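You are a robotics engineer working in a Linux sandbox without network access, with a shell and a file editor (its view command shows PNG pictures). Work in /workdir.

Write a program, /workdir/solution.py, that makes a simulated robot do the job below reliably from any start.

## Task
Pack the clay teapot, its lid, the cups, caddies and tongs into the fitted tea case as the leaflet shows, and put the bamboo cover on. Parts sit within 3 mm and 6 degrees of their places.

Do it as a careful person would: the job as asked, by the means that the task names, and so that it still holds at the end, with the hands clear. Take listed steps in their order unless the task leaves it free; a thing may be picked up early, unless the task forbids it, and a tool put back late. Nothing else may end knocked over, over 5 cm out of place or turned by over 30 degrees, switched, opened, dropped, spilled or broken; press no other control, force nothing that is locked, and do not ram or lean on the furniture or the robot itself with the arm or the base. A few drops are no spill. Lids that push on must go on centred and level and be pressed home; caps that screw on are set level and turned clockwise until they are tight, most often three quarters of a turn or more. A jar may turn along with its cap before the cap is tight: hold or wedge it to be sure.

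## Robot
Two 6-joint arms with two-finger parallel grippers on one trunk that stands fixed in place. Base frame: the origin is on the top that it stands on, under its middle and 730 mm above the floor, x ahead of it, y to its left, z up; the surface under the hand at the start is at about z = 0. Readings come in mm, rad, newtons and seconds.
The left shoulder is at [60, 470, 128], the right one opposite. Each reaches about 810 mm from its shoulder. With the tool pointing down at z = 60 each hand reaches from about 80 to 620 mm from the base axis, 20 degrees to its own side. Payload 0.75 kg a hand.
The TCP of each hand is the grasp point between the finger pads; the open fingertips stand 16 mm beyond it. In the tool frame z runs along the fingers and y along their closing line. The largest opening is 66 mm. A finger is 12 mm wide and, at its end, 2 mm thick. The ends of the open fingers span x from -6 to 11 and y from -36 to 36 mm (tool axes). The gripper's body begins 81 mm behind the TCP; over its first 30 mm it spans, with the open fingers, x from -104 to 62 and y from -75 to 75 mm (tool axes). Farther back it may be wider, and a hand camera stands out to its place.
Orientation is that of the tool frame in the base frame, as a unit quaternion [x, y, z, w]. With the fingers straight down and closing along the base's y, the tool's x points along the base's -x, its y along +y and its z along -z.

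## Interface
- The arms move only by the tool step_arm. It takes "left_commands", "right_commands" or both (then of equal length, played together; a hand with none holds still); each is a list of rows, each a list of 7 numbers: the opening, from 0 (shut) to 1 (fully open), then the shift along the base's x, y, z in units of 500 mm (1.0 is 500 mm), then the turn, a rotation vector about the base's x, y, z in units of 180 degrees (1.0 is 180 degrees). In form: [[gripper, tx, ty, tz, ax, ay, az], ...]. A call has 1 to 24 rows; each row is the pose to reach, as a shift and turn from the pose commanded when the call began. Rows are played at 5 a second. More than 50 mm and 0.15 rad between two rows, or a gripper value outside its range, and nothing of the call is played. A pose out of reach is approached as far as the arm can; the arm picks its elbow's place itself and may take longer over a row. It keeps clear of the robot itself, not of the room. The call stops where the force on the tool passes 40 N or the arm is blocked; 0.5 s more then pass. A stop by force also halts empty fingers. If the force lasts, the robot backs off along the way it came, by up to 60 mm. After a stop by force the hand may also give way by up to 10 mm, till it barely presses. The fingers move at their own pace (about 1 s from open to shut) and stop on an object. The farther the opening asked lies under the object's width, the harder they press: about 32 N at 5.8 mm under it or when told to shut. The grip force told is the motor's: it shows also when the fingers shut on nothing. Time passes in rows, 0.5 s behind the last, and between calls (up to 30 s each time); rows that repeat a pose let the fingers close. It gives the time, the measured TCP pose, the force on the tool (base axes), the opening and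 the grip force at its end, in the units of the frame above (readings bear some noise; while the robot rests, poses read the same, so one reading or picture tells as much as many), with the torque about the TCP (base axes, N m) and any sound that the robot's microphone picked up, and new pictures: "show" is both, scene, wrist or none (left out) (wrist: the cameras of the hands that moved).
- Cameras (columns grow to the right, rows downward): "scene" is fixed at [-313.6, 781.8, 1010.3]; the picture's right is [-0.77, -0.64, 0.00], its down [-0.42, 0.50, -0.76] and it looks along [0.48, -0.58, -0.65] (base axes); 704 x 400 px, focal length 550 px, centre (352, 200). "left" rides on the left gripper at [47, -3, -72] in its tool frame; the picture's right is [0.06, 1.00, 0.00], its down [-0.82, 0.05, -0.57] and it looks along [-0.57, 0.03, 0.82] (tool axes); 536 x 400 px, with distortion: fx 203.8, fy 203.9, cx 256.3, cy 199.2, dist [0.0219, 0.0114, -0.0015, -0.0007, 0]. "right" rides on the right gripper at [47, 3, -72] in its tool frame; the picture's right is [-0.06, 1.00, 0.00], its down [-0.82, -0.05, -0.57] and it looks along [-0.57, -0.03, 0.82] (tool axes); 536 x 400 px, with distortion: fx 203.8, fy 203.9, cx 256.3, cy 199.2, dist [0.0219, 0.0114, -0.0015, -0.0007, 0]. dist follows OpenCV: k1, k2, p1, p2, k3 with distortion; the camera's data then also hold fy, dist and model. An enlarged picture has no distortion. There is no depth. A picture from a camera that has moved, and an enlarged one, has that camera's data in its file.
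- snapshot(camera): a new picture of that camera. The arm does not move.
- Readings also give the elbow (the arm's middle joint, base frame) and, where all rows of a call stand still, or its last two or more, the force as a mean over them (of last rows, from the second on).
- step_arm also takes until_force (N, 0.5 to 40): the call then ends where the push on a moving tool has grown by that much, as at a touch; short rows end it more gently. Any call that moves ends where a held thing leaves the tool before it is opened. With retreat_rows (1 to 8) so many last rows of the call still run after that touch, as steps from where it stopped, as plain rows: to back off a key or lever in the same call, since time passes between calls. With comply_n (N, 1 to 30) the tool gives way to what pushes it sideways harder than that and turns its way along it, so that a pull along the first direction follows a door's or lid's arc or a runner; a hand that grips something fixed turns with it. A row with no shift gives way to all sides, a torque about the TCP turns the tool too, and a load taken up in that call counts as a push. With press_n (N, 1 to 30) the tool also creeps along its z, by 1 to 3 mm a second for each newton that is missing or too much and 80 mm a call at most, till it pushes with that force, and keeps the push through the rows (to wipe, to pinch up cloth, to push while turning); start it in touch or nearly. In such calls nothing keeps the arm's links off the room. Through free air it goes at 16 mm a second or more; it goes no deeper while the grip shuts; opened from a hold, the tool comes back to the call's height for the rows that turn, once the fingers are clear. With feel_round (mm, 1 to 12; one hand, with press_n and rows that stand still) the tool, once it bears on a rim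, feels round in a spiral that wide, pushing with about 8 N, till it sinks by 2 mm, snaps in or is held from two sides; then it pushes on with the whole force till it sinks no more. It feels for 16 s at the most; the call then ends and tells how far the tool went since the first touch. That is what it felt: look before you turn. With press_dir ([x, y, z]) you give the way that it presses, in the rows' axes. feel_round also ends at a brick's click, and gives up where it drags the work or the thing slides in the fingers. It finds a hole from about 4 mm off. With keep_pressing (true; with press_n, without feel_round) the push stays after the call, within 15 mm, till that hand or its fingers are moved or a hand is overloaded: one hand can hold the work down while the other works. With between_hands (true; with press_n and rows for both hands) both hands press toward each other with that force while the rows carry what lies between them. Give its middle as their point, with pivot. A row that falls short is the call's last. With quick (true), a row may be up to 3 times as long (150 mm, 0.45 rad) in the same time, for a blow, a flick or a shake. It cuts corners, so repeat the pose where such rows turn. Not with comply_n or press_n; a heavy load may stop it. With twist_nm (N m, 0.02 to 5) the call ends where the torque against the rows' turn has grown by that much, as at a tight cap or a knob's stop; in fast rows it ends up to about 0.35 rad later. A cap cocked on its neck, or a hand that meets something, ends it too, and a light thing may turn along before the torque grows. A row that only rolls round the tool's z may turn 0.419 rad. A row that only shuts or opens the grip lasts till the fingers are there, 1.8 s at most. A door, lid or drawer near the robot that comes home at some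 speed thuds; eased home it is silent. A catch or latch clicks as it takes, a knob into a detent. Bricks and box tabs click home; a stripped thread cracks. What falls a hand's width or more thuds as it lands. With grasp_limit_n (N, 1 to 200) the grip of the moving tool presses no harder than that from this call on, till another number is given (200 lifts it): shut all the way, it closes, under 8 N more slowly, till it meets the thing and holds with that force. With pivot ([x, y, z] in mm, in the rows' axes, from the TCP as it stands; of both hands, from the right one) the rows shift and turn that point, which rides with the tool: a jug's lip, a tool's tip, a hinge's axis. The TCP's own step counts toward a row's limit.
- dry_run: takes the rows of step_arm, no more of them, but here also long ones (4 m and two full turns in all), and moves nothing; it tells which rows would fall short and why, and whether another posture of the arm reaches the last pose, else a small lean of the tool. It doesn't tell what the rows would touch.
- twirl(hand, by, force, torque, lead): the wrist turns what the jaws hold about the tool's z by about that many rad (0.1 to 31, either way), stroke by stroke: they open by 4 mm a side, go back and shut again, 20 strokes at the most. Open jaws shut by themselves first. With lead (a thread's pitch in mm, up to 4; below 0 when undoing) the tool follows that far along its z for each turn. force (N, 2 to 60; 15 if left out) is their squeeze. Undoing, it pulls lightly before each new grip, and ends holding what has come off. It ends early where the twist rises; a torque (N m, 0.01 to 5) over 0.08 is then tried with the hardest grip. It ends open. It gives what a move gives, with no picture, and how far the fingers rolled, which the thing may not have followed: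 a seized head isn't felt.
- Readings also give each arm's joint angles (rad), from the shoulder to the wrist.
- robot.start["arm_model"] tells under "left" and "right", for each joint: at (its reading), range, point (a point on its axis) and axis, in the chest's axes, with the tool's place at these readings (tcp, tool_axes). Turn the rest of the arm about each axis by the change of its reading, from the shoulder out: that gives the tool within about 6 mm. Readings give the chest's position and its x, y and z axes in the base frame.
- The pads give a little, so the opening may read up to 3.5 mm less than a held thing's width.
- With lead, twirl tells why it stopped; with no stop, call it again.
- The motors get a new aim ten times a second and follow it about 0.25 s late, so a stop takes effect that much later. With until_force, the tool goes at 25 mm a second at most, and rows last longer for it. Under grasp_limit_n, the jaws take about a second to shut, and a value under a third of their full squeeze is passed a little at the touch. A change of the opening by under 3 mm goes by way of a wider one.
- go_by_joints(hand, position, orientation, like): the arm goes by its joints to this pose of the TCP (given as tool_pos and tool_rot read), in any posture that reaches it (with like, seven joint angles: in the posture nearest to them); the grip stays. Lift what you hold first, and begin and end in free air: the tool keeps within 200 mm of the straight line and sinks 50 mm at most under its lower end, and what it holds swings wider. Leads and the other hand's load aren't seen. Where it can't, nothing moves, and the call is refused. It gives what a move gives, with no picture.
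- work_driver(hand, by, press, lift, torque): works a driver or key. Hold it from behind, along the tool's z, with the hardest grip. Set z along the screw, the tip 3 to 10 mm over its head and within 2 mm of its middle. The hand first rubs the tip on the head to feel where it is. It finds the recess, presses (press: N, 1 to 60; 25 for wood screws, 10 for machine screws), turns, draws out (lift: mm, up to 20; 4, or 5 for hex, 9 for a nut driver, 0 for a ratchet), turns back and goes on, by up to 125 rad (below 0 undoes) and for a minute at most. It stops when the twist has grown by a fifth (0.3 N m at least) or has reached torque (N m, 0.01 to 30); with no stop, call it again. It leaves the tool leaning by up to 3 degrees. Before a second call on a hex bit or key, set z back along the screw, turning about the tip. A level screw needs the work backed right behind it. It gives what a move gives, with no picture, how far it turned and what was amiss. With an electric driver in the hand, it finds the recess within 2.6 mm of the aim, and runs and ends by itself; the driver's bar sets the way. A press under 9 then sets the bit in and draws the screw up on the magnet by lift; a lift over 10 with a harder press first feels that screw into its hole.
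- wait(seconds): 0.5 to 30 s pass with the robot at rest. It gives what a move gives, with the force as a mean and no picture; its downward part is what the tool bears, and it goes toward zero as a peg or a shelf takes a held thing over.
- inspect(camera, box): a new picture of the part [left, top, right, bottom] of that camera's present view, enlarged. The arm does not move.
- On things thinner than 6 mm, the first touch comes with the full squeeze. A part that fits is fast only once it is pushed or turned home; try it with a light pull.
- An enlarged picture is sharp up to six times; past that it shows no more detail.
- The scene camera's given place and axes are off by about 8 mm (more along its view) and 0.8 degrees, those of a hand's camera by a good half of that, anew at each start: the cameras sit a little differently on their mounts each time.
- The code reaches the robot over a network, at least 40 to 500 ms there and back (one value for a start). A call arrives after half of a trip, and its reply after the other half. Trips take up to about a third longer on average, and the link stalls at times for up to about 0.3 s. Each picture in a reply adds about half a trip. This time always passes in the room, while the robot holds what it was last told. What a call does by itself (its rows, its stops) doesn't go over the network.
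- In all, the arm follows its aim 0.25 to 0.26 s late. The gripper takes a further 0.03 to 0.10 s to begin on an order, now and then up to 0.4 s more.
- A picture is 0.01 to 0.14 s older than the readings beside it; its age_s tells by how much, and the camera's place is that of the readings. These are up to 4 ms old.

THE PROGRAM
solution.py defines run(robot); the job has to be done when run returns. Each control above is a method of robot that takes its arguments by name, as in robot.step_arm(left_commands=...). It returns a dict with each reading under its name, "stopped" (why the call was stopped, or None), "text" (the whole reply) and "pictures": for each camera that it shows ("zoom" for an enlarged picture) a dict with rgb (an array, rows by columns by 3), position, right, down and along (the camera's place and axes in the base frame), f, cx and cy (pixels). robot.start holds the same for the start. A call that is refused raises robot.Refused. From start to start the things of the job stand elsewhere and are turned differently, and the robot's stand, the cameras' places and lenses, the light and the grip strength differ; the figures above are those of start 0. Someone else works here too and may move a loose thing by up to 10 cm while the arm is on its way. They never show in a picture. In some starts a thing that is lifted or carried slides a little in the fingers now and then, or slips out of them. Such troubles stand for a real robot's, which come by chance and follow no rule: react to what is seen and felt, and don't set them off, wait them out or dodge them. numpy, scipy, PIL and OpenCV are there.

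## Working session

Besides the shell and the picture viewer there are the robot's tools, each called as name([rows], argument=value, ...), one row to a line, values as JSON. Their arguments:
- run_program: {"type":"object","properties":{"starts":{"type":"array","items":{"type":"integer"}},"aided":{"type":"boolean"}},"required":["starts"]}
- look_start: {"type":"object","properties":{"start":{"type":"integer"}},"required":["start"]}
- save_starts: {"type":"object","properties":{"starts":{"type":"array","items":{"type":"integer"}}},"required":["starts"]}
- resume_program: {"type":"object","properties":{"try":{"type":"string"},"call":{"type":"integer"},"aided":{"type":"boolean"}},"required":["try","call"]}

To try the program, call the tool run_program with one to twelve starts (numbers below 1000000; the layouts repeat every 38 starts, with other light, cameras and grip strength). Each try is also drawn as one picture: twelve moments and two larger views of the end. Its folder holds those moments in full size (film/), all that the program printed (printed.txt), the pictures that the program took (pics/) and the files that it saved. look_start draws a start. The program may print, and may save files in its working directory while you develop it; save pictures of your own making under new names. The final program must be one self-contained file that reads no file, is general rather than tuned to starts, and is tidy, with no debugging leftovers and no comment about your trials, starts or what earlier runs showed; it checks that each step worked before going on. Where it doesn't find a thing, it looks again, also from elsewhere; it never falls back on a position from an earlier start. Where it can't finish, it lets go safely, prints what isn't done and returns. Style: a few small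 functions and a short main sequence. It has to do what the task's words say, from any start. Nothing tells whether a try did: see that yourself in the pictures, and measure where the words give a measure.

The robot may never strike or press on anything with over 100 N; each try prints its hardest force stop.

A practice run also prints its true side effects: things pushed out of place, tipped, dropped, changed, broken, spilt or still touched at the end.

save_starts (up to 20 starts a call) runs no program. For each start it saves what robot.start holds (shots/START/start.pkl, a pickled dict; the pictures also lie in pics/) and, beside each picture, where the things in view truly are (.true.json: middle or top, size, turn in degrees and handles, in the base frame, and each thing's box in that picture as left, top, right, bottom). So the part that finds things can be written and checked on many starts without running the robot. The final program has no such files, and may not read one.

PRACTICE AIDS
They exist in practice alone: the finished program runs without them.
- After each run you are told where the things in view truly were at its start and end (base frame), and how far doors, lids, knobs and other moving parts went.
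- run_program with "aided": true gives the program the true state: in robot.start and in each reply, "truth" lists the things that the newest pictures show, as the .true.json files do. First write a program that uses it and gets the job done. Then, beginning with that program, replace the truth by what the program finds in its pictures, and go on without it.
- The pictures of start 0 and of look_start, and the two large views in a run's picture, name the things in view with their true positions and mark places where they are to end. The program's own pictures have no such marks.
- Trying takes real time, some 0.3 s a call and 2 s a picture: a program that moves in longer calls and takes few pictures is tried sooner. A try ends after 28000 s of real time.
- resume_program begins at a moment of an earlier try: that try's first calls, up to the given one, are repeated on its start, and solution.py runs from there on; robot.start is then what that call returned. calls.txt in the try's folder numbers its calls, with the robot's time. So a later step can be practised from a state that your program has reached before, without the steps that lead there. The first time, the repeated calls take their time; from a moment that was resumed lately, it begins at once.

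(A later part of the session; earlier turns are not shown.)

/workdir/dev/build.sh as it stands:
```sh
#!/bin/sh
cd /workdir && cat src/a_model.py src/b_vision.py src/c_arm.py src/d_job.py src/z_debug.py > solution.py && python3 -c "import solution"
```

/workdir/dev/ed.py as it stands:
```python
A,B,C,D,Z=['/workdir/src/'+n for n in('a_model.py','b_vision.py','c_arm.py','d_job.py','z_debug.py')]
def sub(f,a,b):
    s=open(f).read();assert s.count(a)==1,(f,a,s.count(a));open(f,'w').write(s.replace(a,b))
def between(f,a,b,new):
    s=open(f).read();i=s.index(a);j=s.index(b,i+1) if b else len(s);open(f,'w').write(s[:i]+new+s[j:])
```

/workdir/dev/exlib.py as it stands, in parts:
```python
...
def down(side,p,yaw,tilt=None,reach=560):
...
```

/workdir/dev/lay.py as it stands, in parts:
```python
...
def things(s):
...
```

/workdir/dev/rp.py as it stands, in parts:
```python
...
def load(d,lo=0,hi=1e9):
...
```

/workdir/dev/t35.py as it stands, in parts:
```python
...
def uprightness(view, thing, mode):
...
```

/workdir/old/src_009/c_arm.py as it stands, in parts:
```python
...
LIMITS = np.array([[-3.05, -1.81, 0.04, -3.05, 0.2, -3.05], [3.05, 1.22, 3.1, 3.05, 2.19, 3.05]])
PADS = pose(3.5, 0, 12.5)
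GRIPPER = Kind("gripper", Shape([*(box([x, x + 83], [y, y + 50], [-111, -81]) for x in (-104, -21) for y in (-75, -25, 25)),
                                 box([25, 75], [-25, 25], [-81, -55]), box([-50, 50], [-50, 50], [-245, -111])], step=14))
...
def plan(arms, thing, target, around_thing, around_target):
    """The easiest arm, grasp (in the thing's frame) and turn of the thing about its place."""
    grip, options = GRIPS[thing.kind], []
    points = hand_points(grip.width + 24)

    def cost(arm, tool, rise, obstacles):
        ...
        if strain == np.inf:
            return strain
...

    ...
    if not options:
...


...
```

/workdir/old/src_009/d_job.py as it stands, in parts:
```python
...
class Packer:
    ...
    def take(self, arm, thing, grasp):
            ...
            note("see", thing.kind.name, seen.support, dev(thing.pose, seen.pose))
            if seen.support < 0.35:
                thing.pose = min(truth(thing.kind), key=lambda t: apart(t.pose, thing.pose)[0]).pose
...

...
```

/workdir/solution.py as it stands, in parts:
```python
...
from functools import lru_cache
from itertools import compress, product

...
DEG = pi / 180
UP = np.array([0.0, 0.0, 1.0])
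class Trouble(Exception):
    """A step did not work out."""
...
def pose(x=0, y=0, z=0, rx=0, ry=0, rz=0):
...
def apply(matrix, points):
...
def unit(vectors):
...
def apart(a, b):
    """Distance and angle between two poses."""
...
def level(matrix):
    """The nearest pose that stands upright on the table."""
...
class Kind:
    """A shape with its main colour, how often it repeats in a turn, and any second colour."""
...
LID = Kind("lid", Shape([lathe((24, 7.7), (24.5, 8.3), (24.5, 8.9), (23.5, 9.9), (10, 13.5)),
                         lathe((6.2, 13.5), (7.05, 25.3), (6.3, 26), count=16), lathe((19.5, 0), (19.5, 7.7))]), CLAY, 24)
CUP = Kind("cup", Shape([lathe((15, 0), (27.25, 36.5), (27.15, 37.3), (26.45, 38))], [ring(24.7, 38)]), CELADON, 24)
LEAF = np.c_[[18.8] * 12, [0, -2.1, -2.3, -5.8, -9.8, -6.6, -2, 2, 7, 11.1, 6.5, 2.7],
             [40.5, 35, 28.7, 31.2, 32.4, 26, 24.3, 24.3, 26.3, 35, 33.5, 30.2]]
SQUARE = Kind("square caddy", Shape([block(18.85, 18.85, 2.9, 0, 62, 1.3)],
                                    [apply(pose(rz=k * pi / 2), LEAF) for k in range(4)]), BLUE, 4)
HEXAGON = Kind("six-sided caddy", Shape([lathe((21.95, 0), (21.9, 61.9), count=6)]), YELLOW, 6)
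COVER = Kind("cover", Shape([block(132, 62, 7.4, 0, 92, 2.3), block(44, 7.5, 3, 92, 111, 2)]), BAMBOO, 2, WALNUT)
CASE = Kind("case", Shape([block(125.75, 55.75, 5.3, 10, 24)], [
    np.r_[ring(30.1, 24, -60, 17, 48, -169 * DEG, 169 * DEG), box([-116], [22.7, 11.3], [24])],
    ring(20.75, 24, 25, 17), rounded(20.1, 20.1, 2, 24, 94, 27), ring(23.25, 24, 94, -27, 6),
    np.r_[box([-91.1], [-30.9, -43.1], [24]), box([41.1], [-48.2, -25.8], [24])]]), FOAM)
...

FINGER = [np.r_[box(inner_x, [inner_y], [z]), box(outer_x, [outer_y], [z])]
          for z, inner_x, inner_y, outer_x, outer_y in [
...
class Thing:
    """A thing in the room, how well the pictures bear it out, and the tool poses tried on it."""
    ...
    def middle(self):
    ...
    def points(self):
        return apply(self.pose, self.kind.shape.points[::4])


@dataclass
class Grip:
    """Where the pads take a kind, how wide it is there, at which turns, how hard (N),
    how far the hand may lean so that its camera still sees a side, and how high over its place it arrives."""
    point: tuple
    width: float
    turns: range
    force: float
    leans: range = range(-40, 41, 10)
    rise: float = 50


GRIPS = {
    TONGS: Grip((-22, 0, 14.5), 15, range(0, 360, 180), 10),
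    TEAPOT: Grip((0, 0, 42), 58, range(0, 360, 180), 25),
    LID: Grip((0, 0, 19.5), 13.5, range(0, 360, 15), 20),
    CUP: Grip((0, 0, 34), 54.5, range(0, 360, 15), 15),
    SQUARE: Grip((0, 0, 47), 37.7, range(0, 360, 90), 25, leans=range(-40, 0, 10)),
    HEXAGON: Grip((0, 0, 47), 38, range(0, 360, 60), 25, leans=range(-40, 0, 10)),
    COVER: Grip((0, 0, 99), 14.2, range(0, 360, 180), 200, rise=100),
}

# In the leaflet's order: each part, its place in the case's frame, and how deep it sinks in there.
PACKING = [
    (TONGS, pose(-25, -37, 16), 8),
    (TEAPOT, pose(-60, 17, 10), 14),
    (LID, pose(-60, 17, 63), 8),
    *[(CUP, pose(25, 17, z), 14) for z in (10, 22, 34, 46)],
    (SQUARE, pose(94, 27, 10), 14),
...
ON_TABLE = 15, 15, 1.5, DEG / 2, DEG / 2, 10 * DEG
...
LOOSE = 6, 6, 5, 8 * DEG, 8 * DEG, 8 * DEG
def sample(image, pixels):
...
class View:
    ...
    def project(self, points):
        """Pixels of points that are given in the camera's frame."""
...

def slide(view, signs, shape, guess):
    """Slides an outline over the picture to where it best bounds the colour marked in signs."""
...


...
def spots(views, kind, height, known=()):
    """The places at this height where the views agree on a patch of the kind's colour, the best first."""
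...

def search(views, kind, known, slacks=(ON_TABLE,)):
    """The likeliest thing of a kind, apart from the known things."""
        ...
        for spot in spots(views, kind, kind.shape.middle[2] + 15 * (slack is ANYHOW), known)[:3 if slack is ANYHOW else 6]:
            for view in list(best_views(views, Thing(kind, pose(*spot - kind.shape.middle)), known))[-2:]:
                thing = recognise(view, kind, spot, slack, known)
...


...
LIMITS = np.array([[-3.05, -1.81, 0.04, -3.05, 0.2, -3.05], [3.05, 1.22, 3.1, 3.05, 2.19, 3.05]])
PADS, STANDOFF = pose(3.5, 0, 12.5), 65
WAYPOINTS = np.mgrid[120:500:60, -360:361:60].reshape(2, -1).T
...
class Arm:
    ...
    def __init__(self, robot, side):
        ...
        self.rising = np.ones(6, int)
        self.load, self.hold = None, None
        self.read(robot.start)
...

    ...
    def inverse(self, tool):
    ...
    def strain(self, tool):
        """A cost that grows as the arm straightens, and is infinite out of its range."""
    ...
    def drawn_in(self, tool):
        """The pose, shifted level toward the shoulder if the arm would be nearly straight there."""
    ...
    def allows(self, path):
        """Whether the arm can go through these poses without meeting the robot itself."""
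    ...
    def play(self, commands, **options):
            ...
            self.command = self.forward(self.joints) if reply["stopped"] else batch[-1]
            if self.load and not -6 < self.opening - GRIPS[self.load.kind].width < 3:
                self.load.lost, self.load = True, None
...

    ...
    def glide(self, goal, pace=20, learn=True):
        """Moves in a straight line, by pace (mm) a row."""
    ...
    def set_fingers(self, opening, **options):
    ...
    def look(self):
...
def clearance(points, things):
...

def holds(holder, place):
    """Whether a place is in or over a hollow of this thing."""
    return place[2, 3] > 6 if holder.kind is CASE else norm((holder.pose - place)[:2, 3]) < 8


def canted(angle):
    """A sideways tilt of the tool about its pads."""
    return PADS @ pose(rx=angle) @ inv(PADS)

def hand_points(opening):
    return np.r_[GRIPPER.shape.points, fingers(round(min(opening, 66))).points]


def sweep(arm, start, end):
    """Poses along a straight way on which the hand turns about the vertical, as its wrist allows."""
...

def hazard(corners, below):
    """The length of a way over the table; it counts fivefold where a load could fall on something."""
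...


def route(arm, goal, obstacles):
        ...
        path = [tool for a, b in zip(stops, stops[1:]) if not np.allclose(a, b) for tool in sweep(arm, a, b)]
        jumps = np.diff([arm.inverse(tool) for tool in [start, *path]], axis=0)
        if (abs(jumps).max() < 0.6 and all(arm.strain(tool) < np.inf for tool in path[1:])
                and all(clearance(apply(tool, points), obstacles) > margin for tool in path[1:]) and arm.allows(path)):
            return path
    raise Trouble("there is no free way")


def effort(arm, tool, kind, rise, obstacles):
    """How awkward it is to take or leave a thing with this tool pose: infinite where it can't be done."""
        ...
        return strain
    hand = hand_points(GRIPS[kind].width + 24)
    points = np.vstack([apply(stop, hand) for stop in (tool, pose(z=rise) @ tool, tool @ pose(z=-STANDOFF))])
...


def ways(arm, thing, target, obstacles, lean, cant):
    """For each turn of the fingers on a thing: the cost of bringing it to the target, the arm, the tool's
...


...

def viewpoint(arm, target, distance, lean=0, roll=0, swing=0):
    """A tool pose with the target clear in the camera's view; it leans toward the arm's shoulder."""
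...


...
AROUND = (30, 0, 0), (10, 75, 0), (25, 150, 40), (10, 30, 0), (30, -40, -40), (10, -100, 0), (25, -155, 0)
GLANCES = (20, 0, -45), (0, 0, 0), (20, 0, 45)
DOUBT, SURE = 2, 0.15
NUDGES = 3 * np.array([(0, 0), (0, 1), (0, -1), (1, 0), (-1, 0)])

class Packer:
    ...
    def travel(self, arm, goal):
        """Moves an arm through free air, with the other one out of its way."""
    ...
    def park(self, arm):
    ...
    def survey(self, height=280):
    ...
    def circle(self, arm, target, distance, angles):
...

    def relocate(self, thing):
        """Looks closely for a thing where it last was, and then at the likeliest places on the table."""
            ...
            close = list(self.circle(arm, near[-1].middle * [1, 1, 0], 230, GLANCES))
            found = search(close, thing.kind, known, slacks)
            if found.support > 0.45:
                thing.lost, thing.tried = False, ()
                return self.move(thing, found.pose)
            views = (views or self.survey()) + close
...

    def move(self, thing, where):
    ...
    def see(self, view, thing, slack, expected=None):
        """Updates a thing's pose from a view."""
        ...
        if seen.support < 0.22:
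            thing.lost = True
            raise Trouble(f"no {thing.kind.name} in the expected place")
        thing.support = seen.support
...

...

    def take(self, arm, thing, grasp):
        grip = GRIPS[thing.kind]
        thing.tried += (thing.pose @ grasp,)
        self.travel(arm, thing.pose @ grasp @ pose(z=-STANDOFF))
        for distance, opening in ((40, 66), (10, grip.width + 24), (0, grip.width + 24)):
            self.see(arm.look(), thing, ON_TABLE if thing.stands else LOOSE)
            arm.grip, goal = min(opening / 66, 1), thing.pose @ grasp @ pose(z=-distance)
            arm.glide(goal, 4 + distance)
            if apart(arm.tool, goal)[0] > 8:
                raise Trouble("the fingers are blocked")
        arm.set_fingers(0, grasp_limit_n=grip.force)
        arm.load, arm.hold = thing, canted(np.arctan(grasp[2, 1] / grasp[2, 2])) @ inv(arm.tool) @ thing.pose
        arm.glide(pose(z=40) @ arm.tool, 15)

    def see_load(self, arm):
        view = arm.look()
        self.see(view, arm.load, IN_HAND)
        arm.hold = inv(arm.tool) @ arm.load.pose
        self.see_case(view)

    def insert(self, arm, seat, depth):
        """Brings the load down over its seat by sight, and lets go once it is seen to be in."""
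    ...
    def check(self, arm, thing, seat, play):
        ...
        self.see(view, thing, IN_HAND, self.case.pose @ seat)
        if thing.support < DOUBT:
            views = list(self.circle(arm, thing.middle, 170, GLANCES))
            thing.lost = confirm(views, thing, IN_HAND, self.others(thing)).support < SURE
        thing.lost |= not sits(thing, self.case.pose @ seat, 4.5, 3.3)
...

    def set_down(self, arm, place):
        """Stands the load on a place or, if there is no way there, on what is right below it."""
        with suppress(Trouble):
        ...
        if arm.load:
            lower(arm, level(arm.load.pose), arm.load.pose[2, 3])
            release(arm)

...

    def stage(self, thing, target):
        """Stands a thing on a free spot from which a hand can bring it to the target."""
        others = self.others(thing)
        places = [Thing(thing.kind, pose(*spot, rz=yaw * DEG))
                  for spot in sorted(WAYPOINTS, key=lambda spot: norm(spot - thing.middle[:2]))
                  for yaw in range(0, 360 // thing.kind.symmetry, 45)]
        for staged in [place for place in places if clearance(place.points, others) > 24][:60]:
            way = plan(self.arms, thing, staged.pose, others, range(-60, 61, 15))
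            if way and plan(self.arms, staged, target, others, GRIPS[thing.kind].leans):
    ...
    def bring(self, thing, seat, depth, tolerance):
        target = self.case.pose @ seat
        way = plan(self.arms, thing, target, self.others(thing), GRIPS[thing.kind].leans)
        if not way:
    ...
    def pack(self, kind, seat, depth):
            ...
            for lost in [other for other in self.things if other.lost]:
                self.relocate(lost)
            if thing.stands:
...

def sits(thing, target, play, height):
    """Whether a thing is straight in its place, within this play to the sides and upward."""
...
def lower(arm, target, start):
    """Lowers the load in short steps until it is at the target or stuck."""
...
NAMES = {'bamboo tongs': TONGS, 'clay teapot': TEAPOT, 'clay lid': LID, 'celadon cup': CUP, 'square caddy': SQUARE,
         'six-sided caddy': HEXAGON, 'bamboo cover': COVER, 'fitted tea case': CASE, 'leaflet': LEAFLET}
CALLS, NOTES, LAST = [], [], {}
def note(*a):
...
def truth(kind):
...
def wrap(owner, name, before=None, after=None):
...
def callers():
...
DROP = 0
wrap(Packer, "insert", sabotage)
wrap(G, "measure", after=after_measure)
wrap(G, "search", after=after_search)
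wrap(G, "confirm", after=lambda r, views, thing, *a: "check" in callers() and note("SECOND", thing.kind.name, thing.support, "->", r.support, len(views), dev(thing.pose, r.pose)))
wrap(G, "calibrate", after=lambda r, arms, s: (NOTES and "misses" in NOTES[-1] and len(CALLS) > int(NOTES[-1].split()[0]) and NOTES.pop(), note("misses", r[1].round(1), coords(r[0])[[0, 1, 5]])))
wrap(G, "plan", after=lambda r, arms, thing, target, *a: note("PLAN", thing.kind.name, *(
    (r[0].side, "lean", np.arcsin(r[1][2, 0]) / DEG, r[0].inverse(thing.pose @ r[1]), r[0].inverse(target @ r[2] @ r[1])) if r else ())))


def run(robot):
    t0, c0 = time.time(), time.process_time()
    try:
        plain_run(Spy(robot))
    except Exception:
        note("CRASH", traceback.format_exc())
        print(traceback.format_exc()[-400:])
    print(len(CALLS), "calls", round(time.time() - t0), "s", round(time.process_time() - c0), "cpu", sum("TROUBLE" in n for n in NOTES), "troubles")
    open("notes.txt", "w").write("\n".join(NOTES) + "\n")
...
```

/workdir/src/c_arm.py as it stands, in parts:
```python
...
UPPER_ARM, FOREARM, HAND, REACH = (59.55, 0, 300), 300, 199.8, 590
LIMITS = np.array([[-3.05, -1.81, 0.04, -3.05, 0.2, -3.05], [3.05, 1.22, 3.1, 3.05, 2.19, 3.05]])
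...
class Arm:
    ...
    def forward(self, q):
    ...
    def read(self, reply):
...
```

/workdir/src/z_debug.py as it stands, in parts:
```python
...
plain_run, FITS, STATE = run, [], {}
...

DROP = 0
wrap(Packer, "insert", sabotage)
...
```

View /workdir/dev/a.png

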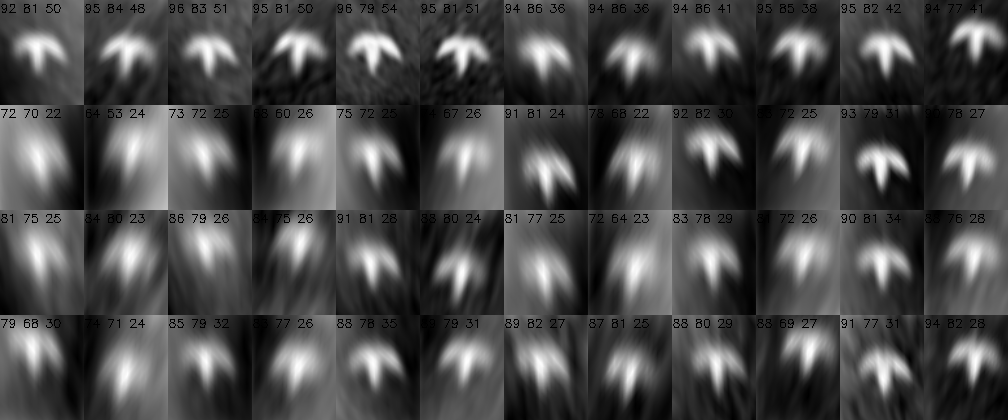

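```bash
cd /workdir; cp -r src old/src_013; cat > /tmp/e3.py <<'EOF'
import sys;sys.path.insert(0,'/workdir/dev')
from ed import *
sub(A,"import compress, product","import compress, islice, product")
sub(A,'''        return apply(self.pose, self.kind.shape.points[::4])
''','''        return apply(self.pose, self.kind.shape.points[::4])

    @property
    def grip(self):
        return UPTURNED[self.kind] if self.pose[2, 2] < -0.4 and self.kind in UPTURNED else GRIPS[self.kind]

    def grounded(self):
        """The same thing, lowered or raised until it touches the table."""
        return Thing(self.kind, pose(z=-self.points[:, 2].min()) @ self.pose)
''')
sub(A,'''    rise: float = 50

''','''    rise: float = 50

    def grasp(self, turn, lean, cant=0):
        """The tool's pose in the thing's frame."""
        return pose(rz=turn * DEG) @ pose(*self.point, ry=pi + lean * DEG) @ pose(rx=cant * DEG) @ inv(PADS)

''')
sub(A,'''200, rise=100),
}
''','''200, rise=100),
}
UPTURNED = {
    LID: Grip((0, 0, 8.5), 49, range(0, 360, 15), 15),
    CUP: Grip((0, 0, 24), 50, range(0, 360, 15), 15),
}
''')
sub(A,"FINGER = [np.r_","PADS = pose(3.5, 0, 12.5)\nFINGER = [np.r_")
sub(A,'COVER = Kind(','''# The size of the leaf on each side of a caddy, and whether it is lighter or darker than the tin.
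PRINTS = {SQUARE: (1, 1), HEXAGON: (0.52, -1)}
COVER = Kind(''')
sub(C,"PADS, STANDOFF = pose(3.5, 0, 12.5), 65","STANDOFF, LIFT = 65, 40")
sub(C,"self.load, self.hold = None, None","self.load, self.hold, self.width = None, None, 0")
sub(C,"GRIPS[self.load.kind].width","self.width")
sub(B,"def slide(view",'''def uprightness(view, caddy):
    """How much better the leaves on a caddy's sides match the right way up than upside down."""
    size, shade = PRINTS[caddy.kind]
    leaf = cv2.fillPoly(np.zeros((49, 53), np.float32), [np.int32(2 * LEAF[:, 1:] + [26.5, -37.5])], shade)
    z, y = np.mgrid[-20:20.1:0.5, -16:16.1:0.5] * size
    patch, total = np.dstack([np.full_like(y, 18.9), y, z + 31]), 0
    for yaw in range(90, 450, 360 // caddy.kind.symmetry):
        side = inv(view.camera) @ caddy.pose @ pose(rz=yaw * DEG)
        if unit(inv(side)[:3, 3] - patch.mean((0, 1)))[0] > 0.15:
            seen = sample(view.tones[..., 0], view.project(apply(side, patch)))
            right, wrong = (cv2.matchTemplate(image, cv2.blur(leaf, (3, 3)), cv2.TM_CCOEFF_NORMED).max()
                            for image in (seen, cv2.flip(seen, -1)))
            total += right ** 2 - wrong ** 2
    return total


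def slide(view''')
between(C,"def holds(holder","def hand_points",'''def holds(holder, place):
    """Whether a place is upright in or over a hollow of this thing."""
    x, y, _ = apply(inv(holder.pose), place[:3, 3])
    return place[2, 2] > 0.9 and (abs(x) < 126 and abs(y) < 56 if holder.kind is CASE else np.hypot(x, y) < 8)


''')
sub(C,"def hazard(corners",'''def smooth(arm, path):
    """Whether the arm can follow these poses within its range and without flipping its wrist."""
    jumps = np.diff([arm.inverse(tool) for tool in path], axis=0)
    return abs(jumps).max() < 0.6 and all(arm.strain(tool) < np.inf for tool in path[2:])


def hazard(corners''')
between(C,"        jumps = np.diff([arm.inverse(tool) for tool in [start, *path]]","            return path",'''        free = (clearance(apply(tool, points), obstacles) > margin for tool in path[1:])
        if smooth(arm, [start, *path]) and all(free) and arm.allows(path):
''')
sub(C,"def effort(arm, tool, kind, rise, obstacles):","def effort(arm, tool, grip, rise, obstacles):")
sub(C,"hand_points(GRIPS[kind].width + 24)","hand_points(grip.width + 24)")
between(C,"def ways(arm","def viewpoint(",'''def stances(arms, thing, obstacles, rise, leans, cants=(0,)):
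    """The effort of each possible way to have the fingers on a thing, by arm, turn, lean and cant."""
    near, costs = [other for other in obstacles if not holds(other, thing.pose)], {}
    for arm, turn, lean, cant in product(arms, thing.grip.turns, leans, cants):
        tool = thing.pose @ thing.grip.grasp(turn, lean, cant)
        cost = effort(arm, tool, thing.grip, rise, near) + abs(cant) / 8
        if cost < np.inf:
            costs[arm, turn, lean, cant] = cost + 2 * sum(apart(tool, old)[1] < 20 * DEG for old in thing.tried)
    return costs


def gets_to(arm, tool):
    """Whether the arm stays clear of the robot itself at this pose, with a little to spare."""
    closer = pose(*5 * unit(arm.shoulder - tool[:3, 3])[:2]) @ tool
    return arm.allows([*sweep(arm, arm.tool, pose(z=100) @ closer), closer])


def plan(arms, thing, target, obstacles):
    """The easiest way to bring a thing to a target, if there is any: the arm, the grasp,
    and the turn about the target that the thing's symmetry allows."""
    grip, ways = thing.grip, {}
    puts = stances(arms, Thing(thing.kind, target), obstacles, grip.rise, grip.leans)
    for (arm, turn, lean, _), cost in stances(arms, thing, obstacles, LIFT, grip.leans).items():
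        for spin in range(0, 360, 360 // thing.kind.symmetry):
            ways[arm, turn, lean, spin] = (cost + puts.get((arm, (turn + spin) % 360, lean, 0), np.inf) + ((lean + 8) / 30) ** 2
                                           + 0.05 * apart(thing.pose, target @ pose(rz=spin * DEG))[1])
    for arm, turn, lean, spin in sorted((way for way in ways if ways[way] < np.inf), key=ways.get):
        if gets_to(arm, thing.pose @ grip.grasp(turn, lean)):
            return arm, grip.grasp(turn, lean), pose(rz=spin * DEG)
    return None


def stopovers(arms, thing, obstacles):
    """Ways to put a thing on a free spot, as nearly upright as the hand allows: the arm, the grasp, the thing there."""
    grip, takes = thing.grip, stances(arms, thing, obstacles, LIFT, range(-150, 151, 15), range(-16, 17, 8))
    easiest = sorted(takes, key=lambda way: takes[way] + abs(way[2]) / 30)
    easiest = islice((way for way in easiest if gets_to(way[0], thing.pose @ grip.grasp(*way[1:]))), 8)
    for steepest, (arm, turn, lean, cant) in product((60, 45, 30), easiest):
        grasp, tilt = grip.grasp(turn, lean, cant), np.clip(lean, -steepest, steepest) - lean
        lifted = arm.drawn_in(pose(z=85) @ thing.pose @ grasp)
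        for spot, yaw in product(sorted(WAYPOINTS, key=lambda spot: norm(spot - thing.middle[:2])), range(0, 360, 30)):
            place = Thing(thing.kind, pose(*spot, rz=yaw * DEG) @ pose(ry=tilt * DEG) @ pose(rz=-turn * DEG)).grounded()
            tool = place.pose @ grip.grasp(turn, lean)
            if (clearance(place.points, obstacles) > 24 and effort(arm, tool, grip, LIFT, obstacles) < 3
                    and smooth(arm, sweep(arm, lifted, pose(z=85) @ tool))):
                yield arm, grasp, place


''')
between(D,"    def take(self","    def see_load(",'''    def take(self, arm, thing, grasp):
        """Brings the fingers round a thing by sight, shuts them and lifts it."""
        grip = thing.grip
        thing.tried += (thing.pose @ grasp,)
        self.travel(arm, thing.pose @ grasp @ pose(z=-STANDOFF))
        for distance, opening in ((40, 66), (10, grip.width + 24), (0, grip.width + 24)):
            view = arm.look()
            self.see(view, thing, ON_TABLE if thing.stands else LOOSE)
            if tell_top([view], thing):
                raise Trouble("it lies the other way round")
            arm.grip, goal = min(opening / 66, 1), thing.pose @ grasp @ pose(z=-distance)
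            arm.glide(goal, 4 + distance)
            if apart(arm.tool, goal)[0] > 8:
                raise Trouble("the fingers are blocked")
        arm.set_fingers(0, grasp_limit_n=grip.force)
        squared = PADS @ pose(rx=np.arctan(grasp[2, 1] / grasp[2, 2])) @ inv(PADS)
        arm.load, arm.width, arm.hold = thing, grip.width, squared @ inv(arm.tool) @ thing.pose
        arm.glide(pose(z=LIFT) @ arm.tool, 15)

''')
sub(D,'''                return self.move(thing, found.pose)''','''                tell_top(close, found)
                return self.move(thing, found.pose)''')
sub(D,"def sits(thing",'''def tell_top(views, thing):
    """Turns a caddy's pose end for end where its print asks for that, and tells whether it did."""
    wrong = thing.kind in PRINTS and sum(uprightness(view, thing) for view in views) < -0.12
    if wrong:
        thing.pose = thing.pose @ pose(*2 * thing.kind.shape.middle, rx=pi)
    return wrong


def sits(thing''')
sub(D,'''            lower(arm, level(arm.load.pose), arm.load.pose[2, 3])
''','''            arm.load.lost |= place[2, 2] < 0.9
            lower(arm, arm.load.grounded().pose, arm.load.points[:, 2].min())
''')
sub(D,'"""Stands the load on a place','"""Puts the load on a place')
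between(D,"    def stage(self","        thing.lost = True\n        raise Trouble(\"no hand",'''    def stage(self, thing, target):
        """Stands a thing on a spot from which a hand can bring it to the target, or at least turns it partway up."""
        others = self.others(thing)
        for arm, grasp, place in islice(stopovers(self.arms, thing, others), 150):
            if not place.stands or plan(self.arms, place, target, others):
                self.take(arm, thing, grasp)
                return self.set_down(arm, place.pose)
''')
sub(D,"self.others(thing), GRIPS[thing.kind].leans)","self.others(thing))")
sub(D,"DOUBT, SURE = 2, 0.15\n","")
sub(D,"thing.support < DOUBT","thing.support < 0.6 and thing.kind is not LID")
sub(D,"support < SURE","support < 0.35")
sub(Z,'note("PLAN", thing.kind.name, *(','(r or "stage" not in callers()) and note("PLAN", thing.kind.name, *(')
sub(Z,'wrap(Packer, "insert", sabotage)','''wrap(Packer, "insert", sabotage)
wrap(G, "uprightness", after=lambda r, *a: note("  upright", r))
wrap(Packer, "set_down", lambda p, arm, place: note("SETDOWN", arm.side, place[:3, 3].round(), "tilt", np.arccos(place[2, 2].clip(-1, 1)) / DEG, "tool", np.arccos(-arm.tool[2, 2]) / DEG))
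plain_pack = Packer.pack


def lenient_pack(p, kind, seat, depth):
    try:
        plain_pack(p, kind, seat, depth)
    except Trouble:
        print("GAVE UP", kind.name)
        if not DROP:
            raise
        p.things = [t for t in p.things if not t.lost]


Packer.pack = lenient_pack''')
EOF
python3 /tmp/e3.py && dev/build.sh; python3 - <<'EOF'
import sys;sys.path.insert(0,'/workdir')
from solution import *
print(SQUARE.shape.middle,HEXAGON.shape.middle)
for K in GRIPS: print(K.name,Thing(K,pose()).points[:,2].min(),len(Thing(K,pose()).points))
EOF
```

```text
[ 0.  0. 31.] [ 0.   -0.   30.95]
tongs 0.0 104
teapot 0.0 527
lid 0.0 232
cup 0.0 240
square caddy 0.0 154
six-sided caddy 0.0 56
cover 0.0 400
```

```bash
cd /workdir; cat > /tmp/e4.py <<'EOF'
import sys;sys.path.insert(0,'/workdir/dev')
from ed import *
sub(A,'''    def grounded(self):
        """The same thing, lowered or raised until it touches the table."""
        return Thing(self.kind, pose(z=-self.points[:, 2].min()) @ self.pose)
''','''    @property
    def bottom(self):
        return apply(self.pose, self.kind.shape.points)[:, 2].min()

    def grounded(self):
        """The same thing, lowered or raised until it touches the table."""
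        return Thing(self.kind, pose(z=-self.bottom) @ self.pose)
''')
sub(D,"arm.load.points[:, 2].min())","arm.load.bottom)")
sub(D,"thing.support < 0.6 and thing.kind is not LID","thing.support < 0.55")
between(B,"def search(views","            for view in list(",'''def search(views, kind, known, slacks=(ON_TABLE,), hints=()):
    """The likeliest thing of a kind, apart from the known things. Hints are further spots to try off the table."""
    found, height = [Thing(kind, pose())], kind.shape.middle[2]
    for slack in slacks:
        for spot in (spots(views, kind, height, known)[:6] if slack is ON_TABLE
                     else [*spots(views, kind, height + 15, known)[:3], *hints]):
''')
sub(D,"def relocate(self, thing):","def relocate(self, thing, *hints):")
sub(D,"found = search(close, thing.kind, known, slacks)","found = search(close, thing.kind, known, slacks, hints)")
sub(D,"self.relocate(lost)","self.relocate(lost, apply(self.case.pose @ seat, kind.shape.middle))")
EOF
python3 /tmp/e4.py && dev/build.sh; cat > dev/t5.py <<'EOF'
import sys,pickle,time;sys.path[:0]=['/workdir','/workdir/dev']
from solution import *
import solution as S
import lay
class R: pass
REST={CUP:[(37,0),(125,72),(181,180)],LID:[(65,0),(181,137.5)],SQUARE:[(31,0),(149,90),(181,180)],HEXAGON:[(31,0),(149,90),(181,180)]}
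def settle(t,tilt=None,yaw=None):
    if tilt is None:
        now=np.arccos(t.pose[2,2].clip(-1,1))/DEG;tilt=[b for a,b in REST.get(t.kind,[(181,0)]) if now<a][0];yaw=np.arctan2(t.pose[1,2],t.pose[0,2])
    m=t.middle
    if tilt==0:t.pose=level(t.pose);return
    t.pose=pose(*m,rz=yaw)@pose(ry=tilt*DEG)@pose(rz=pi/2)@pose(*-t.kind.shape.middle);t.pose=t.grounded().pose
def trial(n):
    s=n%38;rng=np.random.default_rng(n)
    r=R();r.start=pickle.load(open(f'shots/{s}/start.pkl','rb'));LAST['truth']=lay.things(s);NOTES.clear()
    p=Packer(r);p.things+=[t for k in NAMES.values() for t in truth(k)];p.case=[t for t in p.things if t.kind is CASE][0];out=[];t0=time.time()
    if n>37:
        for t in p.things:
            if t.kind in GRIPS:
                for _ in range(50):
                    m=Thing(t.kind,pose(*unit(rng.normal(size=2))*rng.uniform(30,100))@t.pose@pose(rz=rng.normal()*.3))
                    if n>999 and t.kind in REST:settle(m,rng.choice([b for a,b in REST[t.kind]]),rng.uniform(0,7))
                    if clearance(m.points,p.others(t))>15 and m.points[:,0].min()>-40 and min(norm((m.middle-a.shoulder)[:2]) for a in p.arms)<620:t.pose=m.pose;break
    def follow(a,path):
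        a.joints=a.inverse(path[-1])
        if a.load:a.load.pose=a.tool@a.hold
    for a in p.arms:
        a.follow=lambda path,learn=0,a=a:follow(a,path);a.look=lambda:1;a.allows=lambda path:True;a.set_fingers=lambda *a,**k:0;a.anchor=lambda:0
    def relocate(t,*h):t.lost=False;t.tried=();settle(t)
    def see(v,t,*a):t.support=1
    p.see=see;p.see_case=lambda *a:0;p.relocate=relocate;S.tell_top=lambda *a:0;LAST.update(left_ft_force=0,right_ft_force=0)
    def pr(s):
        if 'reach' in s:raise KeyError
        out.append(s)
    S.print=pr
    c=[len(p.survey())]+[len(list(p.circle(a,p.case.middle,160,AROUND))) for a in p.arms]
    if sum(c)<25:out.append(str(c))
    for kind,seat,depth in PACKING:
        try:p.pack(kind,seat,depth)
        except KeyError:
            t=[t for t in p.things if t.lost][0];p.things.remove(t);out.append('UNREACH %s %s %d;'%(kind.name,t.middle[:2].round(),np.arccos(t.pose[2,2].clip(-1,1))/DEG))
        except Trouble as e:out.append(str(e))
    for a in p.arms:p.park(a)
    print(n,*out,'stagings',sum('SETDOWN' in x for x in NOTES),round(time.time()-t0),'s',flush=True)
if __name__=='__main__':
    import multiprocessing as mp
    mp.Pool(2).map(trial,list(map(int,sys.argv[1:])),1)
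EOF
export OMP_NUM_THREADS=1; timeout 560 python3 dev/t5.py 0 1 $(seq 1000 1019)
```

```text
0 stagings 0 11 s
1 stagings 0 12 s
1001 stagings 3 61 s
1000 stagings 4 84 s
1004 stagings 5 30 s
1005 stagings 4 44 s
1006 cup: there is no free way cup: there is no free way stagings 3 23 s
1007 stagings 3 36 s
1008 stagings 2 46 s
1009 stagings 5 61 s
1010 stagings 5 52 s
1011 stagings 3 30 s
1012 stagings 5 77 s
1013 stagings 6 76 s
```

```bash
cd /workdir; export OMP_NUM_THREADS=1; for n in 1002 1003; do (timeout 200 python3 - <<EOF
import sys,signal;sys.path[:0]=['dev']
import t5,traceback
def h(*a):raise SystemError
signal.signal(signal.SIGALRM,h);signal.alarm(150)
try:t5.trial($n)
except BaseException:
    print($n,traceback.format_exc()[-300:]);print(*[x[:150] for x in t5.NOTES if 'glide' not in x][-4:],sep='\n')
    print([(t.kind.name,t.middle.round().tolist(),round(t.pose[2,2],1)) for t in t5.STATE['p'].things if t not in t5.STATE['p'].packed])
EOF
) & done; wait
```

```text
1002 DEG) @ pose(ry=tilt * DEG) @ pose(rz=-turn * DEG)).grounded()
                                                                                ~~~~^^^^^^^^^^^^^^^^
  File "/workdir/solution.py", line 34, in pose
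    matrix[:3, 3] = x, y, z
    ~~~~~~^^^^^^^
  File "<stdin>", line 3, in h
SystemError

0 SETDOWN left [360. 180.  24.] tilt 90.00 tool 2.50
0 PLAN lid
0 SETDOWN left [360. 180.  24.] tilt 90.00 tool 2.50
0 PLAN lid
[('stand', [6.0, 0.0, 225.0], np.float64(1.0)), ('lid', [373.0, 180.0, 14.0], np.float64(-0.7)), ('cup', [299.0, -383.0, 20.0], np.float64(0.3)), ('cup', [271.0, -292.0, 19.0], np.float64(-1.0)), ('cup', [368.0, -270.0, 20.0], np.float64(0.3)), ('cup', [205.0, -76.0, 19.0], np.float64(1.0)), ('square caddy', [290.0, -199.0, 31.0], np.float64(1.0)), ('six-sided caddy', [493.0, -362.0, 31.0], np.float64(1.0)), ('cover', [581.0, 268.0, 55.0], np.float64(1.0)), ('case', [321.0, -14.0, 17.0], np.float64(1.0)), ('leaflet', [610.0, -98.0, 132.0], np.float64(1.0))]
1003 ~~~~~~~~~~~~~~~~~~~~~~~~~~~~~~~~~~~~~~~~~~~~~~~~~~~~~~~~~^^^
    return umr_all(a, axis, dtype, out, keepdims)
  File "<stdin>", line 3, in h
SystemError

0 SETDOWN left [480.  60.  26.] tilt 105.00 tool 15.25
0 PLAN lid
0 SETDOWN left [480.  60.  26.] tilt 105.00 tool 15.25
0 PLAN lid
[('stand', [6.0, 0.0, 225.0], np.float64(1.0)), ('lid', [486.0, 49.0, 14.0], np.float64(-0.7)), ('cup', [396.0, -280.0, 20.0], np.float64(0.3)), ('cup', [117.0, -40.0, 19.0], np.float64(1.0)), ('cup', [318.0, -315.0, 20.0], np.float64(0.3)), ('cup', [87.0, -254.0, 20.0], np.float64(0.3)), ('square caddy', [189.0, 22.0, 31.0], np.float64(-1.0)), ('six-sided caddy', [473.0, -145.0, 19.0], np.float64(0.0)), ('cover', [586.0, 284.0, 56.0], np.float64(1.0)), ('case', [322.0, -51.0, 17.0], np.float64(1.0)), ('leaflet', [620.0, -198.0, 132.0], np.float64(1.0))]
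```

```bash
cd /workdir; cat > /tmp/e5.py <<'EOF'
import sys;sys.path.insert(0,'/workdir/dev')
from ed import *
sub(C,"takes[way] + abs(way[2]) / 30","takes[way] + (way[2] / 35) ** 2")
sub(C,"product((60, 45, 30), easiest)","product((60, 50, 35), easiest)")
EOF
python3 /tmp/e5.py && dev/build.sh; export OMP_NUM_THREADS=1; timeout 400 python3 dev/t5.py 1002 1003 $(seq 1014 1021); sed -i 's/^DROP = 0$/DROP = 0.5/' src/z_debug.py; dev/build.sh; grep -n "^DROP" solution.py
```

```text
1014 cup: there is no free way cup: there is no free way square caddy: there is no free way square caddy: there is no free way stagings 5 93 s
1016 cup: there is no free way cup: there is no free way cup: there is no free way cup: there is no free way stagings 4 93 s
1015 lid: there is no free way stagings 7 122 s
1017 stagings 4 35 s
1018 cup: there is no free way cup: there is no free way cup: there is no free way stagings 3 84 s
1019 cup: there is no free way cup: there is no free way cup: there is no free way square caddy: there is no free way stagings 4 67 s
1243:DROP = 0.5
```

```bash
cd /workdir; export OMP_NUM_THREADS=1; sed -i 's/^import lay$/import lay;S.DROP=0/' dev/t5.py; cat > /tmp/q.py <<'EOF'
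import sys,signal;sys.path[:0]=['dev']
import t5,traceback
from t5 import *
plain=S.route
def route(arm,goal,obs):
    try:return plain(arm,goal,obs)
    except Trouble:
        note('ROUTE',arm.side,bool(arm.load),arm.joints,arm.inverse(goal));raise
S.route=route
def h(*a):raise SystemError
signal.signal(signal.SIGALRM,h);signal.alarm(120)
try:t5.trial(int(sys.argv[1]))
except BaseException:pass
print(*[x[:150] for x in t5.NOTES if 'SETDOWN' in x or 'ROUTE' in x],sep='\n')
EOF
for n in 1002 1016; do python3 /tmp/q.py $n & done; wait; for n in 1014 1019; do python3 /tmp/q.py $n & done; wait
```

```text
1016 cup: there is no free way cup: there is no free way cup: there is no free way cup: there is no free way stagings 4 100 s
0 SETDOWN left [180. 240.   0.] tilt 0.00 tool 30.95
0 SETDOWN right [ 420. -120.   16.] tilt 55.00 tool 49.26
0 SETDOWN right [ 300. -240.   24.] tilt 85.00 tool 45.00
0 ROUTE right False [0.68 0.72 1.24 0.13 2.05 0.16] [ 1.16 -0.55  2.77 -0.98  0.5   1.42]
0 ROUTE right False [0.68 0.66 1.18 0.14 2.17 0.18] [ 1.5  -0.28  2.66 -1.13  0.91  1.42]
0 ROUTE right False [0.68 0.62 1.08 0.16 2.31 0.21] [ 0.46 -0.56  2.76  0.87  0.49  2.69]
0 ROUTE right False [0.68 0.62 1.08 0.16 2.31 0.21] [ 1.04 -0.5   2.64 -0.51  0.57 -2.25]
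0 SETDOWN right [ 360. -300.   24.] tilt 85.00 tool 45.00
0 SETDOWN left [360. 180.  20.] tilt 70.00 tool 25.79
0 SETDOWN left [360. 180.  20.] tilt 70.00 tool 20.97
0 SETDOWN left [360. 180.  20.] tilt 70.00 tool 20.97
0 SETDOWN left [360. 180.  20.] tilt 70.00 tool 20.97
0 SETDOWN left [360. 180.  20.] tilt 70.00 tool 20.97
0 SETDOWN left [360. 180.  20.] tilt 70.00 tool 20.97
1019 cup: there is no free way cup: there is no free way cup: there is no free way square caddy: there is no free way stagings 4 65 s
0 SETDOWN left [120.  60.  24.] tilt 85.00 tool 45.00
0 SETDOWN left [ 120. -120.    3.] tilt 10.00 tool 29.80
0 ROUTE right False [ 1.15  0.45  1.37  0.04  0.8  -0.08] [0.8  0.73 1.14 0.18 2.01 0.61]
0 ROUTE right False [ 1.15  0.42  1.25  0.03  0.95 -0.07] [ 0.86  0.8   1.04  0.12  2.12 -2.28]
0 ROUTE right False [ 1.15  0.42  1.25  0.03  0.95 -0.07] [0.8  0.73 1.14 0.18 2.01 0.61]
0 SETDOWN right [ 360. -240.    0.] tilt 0.00 tool 45.55
0 ROUTE right False [0.43 0.79 0.97 0.35 2.09 0.49] [ 0.43 -0.01  2.    0.37  1.04 -1.31]
0 SETDOWN left [480. -60.   0.] tilt 0.00 tool 43.41
1014 cup: there is no free way cup: there is no free way square caddy: there is no free way square caddy: there is no free way stagings 5 81 s
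0 SETDOWN left [ 120. -120.   16.] tilt 55.00 tool 40.89
0 SETDOWN right [ 180. -180.   24.] tilt 85.00 tool 45.00
0 SETDOWN right [ 120. -180.   24.] tilt 85.00 tool 45.00
0 ROUTE right False [ 1.45  0.6   1.45 -0.1   1.95 -0.12] [ 0.59 -0.36  2.64  0.86  1.01  1.95]
0 ROUTE right False [ 1.45  0.53  1.4  -0.11  2.08 -0.13] [ 1.06 -0.68  2.74  0.45  0.64  2.32]
0 SETDOWN right [ 300. -180.   18.] tilt 75.00 tool 45.00
0 ROUTE right False [ 0.59  0.77  1.25  0.56  2.02 -2.55] [ 1.59  0.06  2.29 -0.95  1.06 -0.95]
0 ROUTE right False [ 0.59  0.69  1.21  0.6   2.11 -2.48] [ 1.57  0.05  2.29 -0.95  1.06  2.17]
0 SETDOWN right [ 300. -180.    0.] tilt 0.00 tool 45.00
```

```bash
cd /workdir; export OMP_NUM_THREADS=1; sed -i 's/LID:\[(65,0)/LID:[(80,0)/' dev/t5.py; cat > /tmp/e6.py <<'EOF'
import sys;sys.path.insert(0,'/workdir/dev')
from ed import *
between(C,"    def drawn_in(self","    def read(",'''    def drawn_in(self, tool):
        """The pose, drawn toward the shoulder if the arm would be nearly straight or its wrist bent too far there."""
        wrist = tool[:3, 3] - HAND * tool[:3, 2] - self.shoulder
        excess = norm(wrist[:2]) - np.sqrt(max(REACH ** 2 - wrist[2] ** 2, 0))
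        joints = self.inverse(pose(*-max(excess, 0) * unit(wrist[:2])) @ tool)
        joints[4] = min(joints[4], LIMITS[1, 4] - 0.065)
        return self.forward(joints)

''')
EOF
python3 /tmp/e6.py && dev/build.sh; python3 - <<'EOF'
import sys;sys.path[:0]=['/workdir','/workdir/dev']
from t5 import *
r=R();r.start=pickle.load(open('shots/0/start.pkl','rb'));a=Packer(r).arms[0];rng=np.random.default_rng(0);e=0
for _ in range(2000):
    T=a.forward(rng.uniform([-3,-1,.7,-3,.05,-3],[3,1.2,3,3,2.1,3]));e=max(e,abs(a.drawn_in(T)-T).max())
print(e)
EOF
timeout 400 python3 dev/t5.py 1002 1003 $(seq 1014 1021)
```

```text
163.27213967157797
1002 stagings 2 43 s
1003 stagings 4 59 s
1015 stagings 5 49 s
1014 stagings 5 68 s
1017 stagings 4 38 s
1016 stagings 4 68 s
1018 stagings 3 50 s
1019 stagings 4 50 s
1020 stagings 4 75 s
1021 stagings 4 53 s
```

```bash
cd /workdir; sed -i 's/LIMITS\[1, 4\] - 0.065/LIMITS[1, 4] + self.offsets[4] - 0.065/' src/c_arm.py; dev/build.sh; grep -n "^DROP" solution.py
```

```text
1245:DROP = 0.5
```

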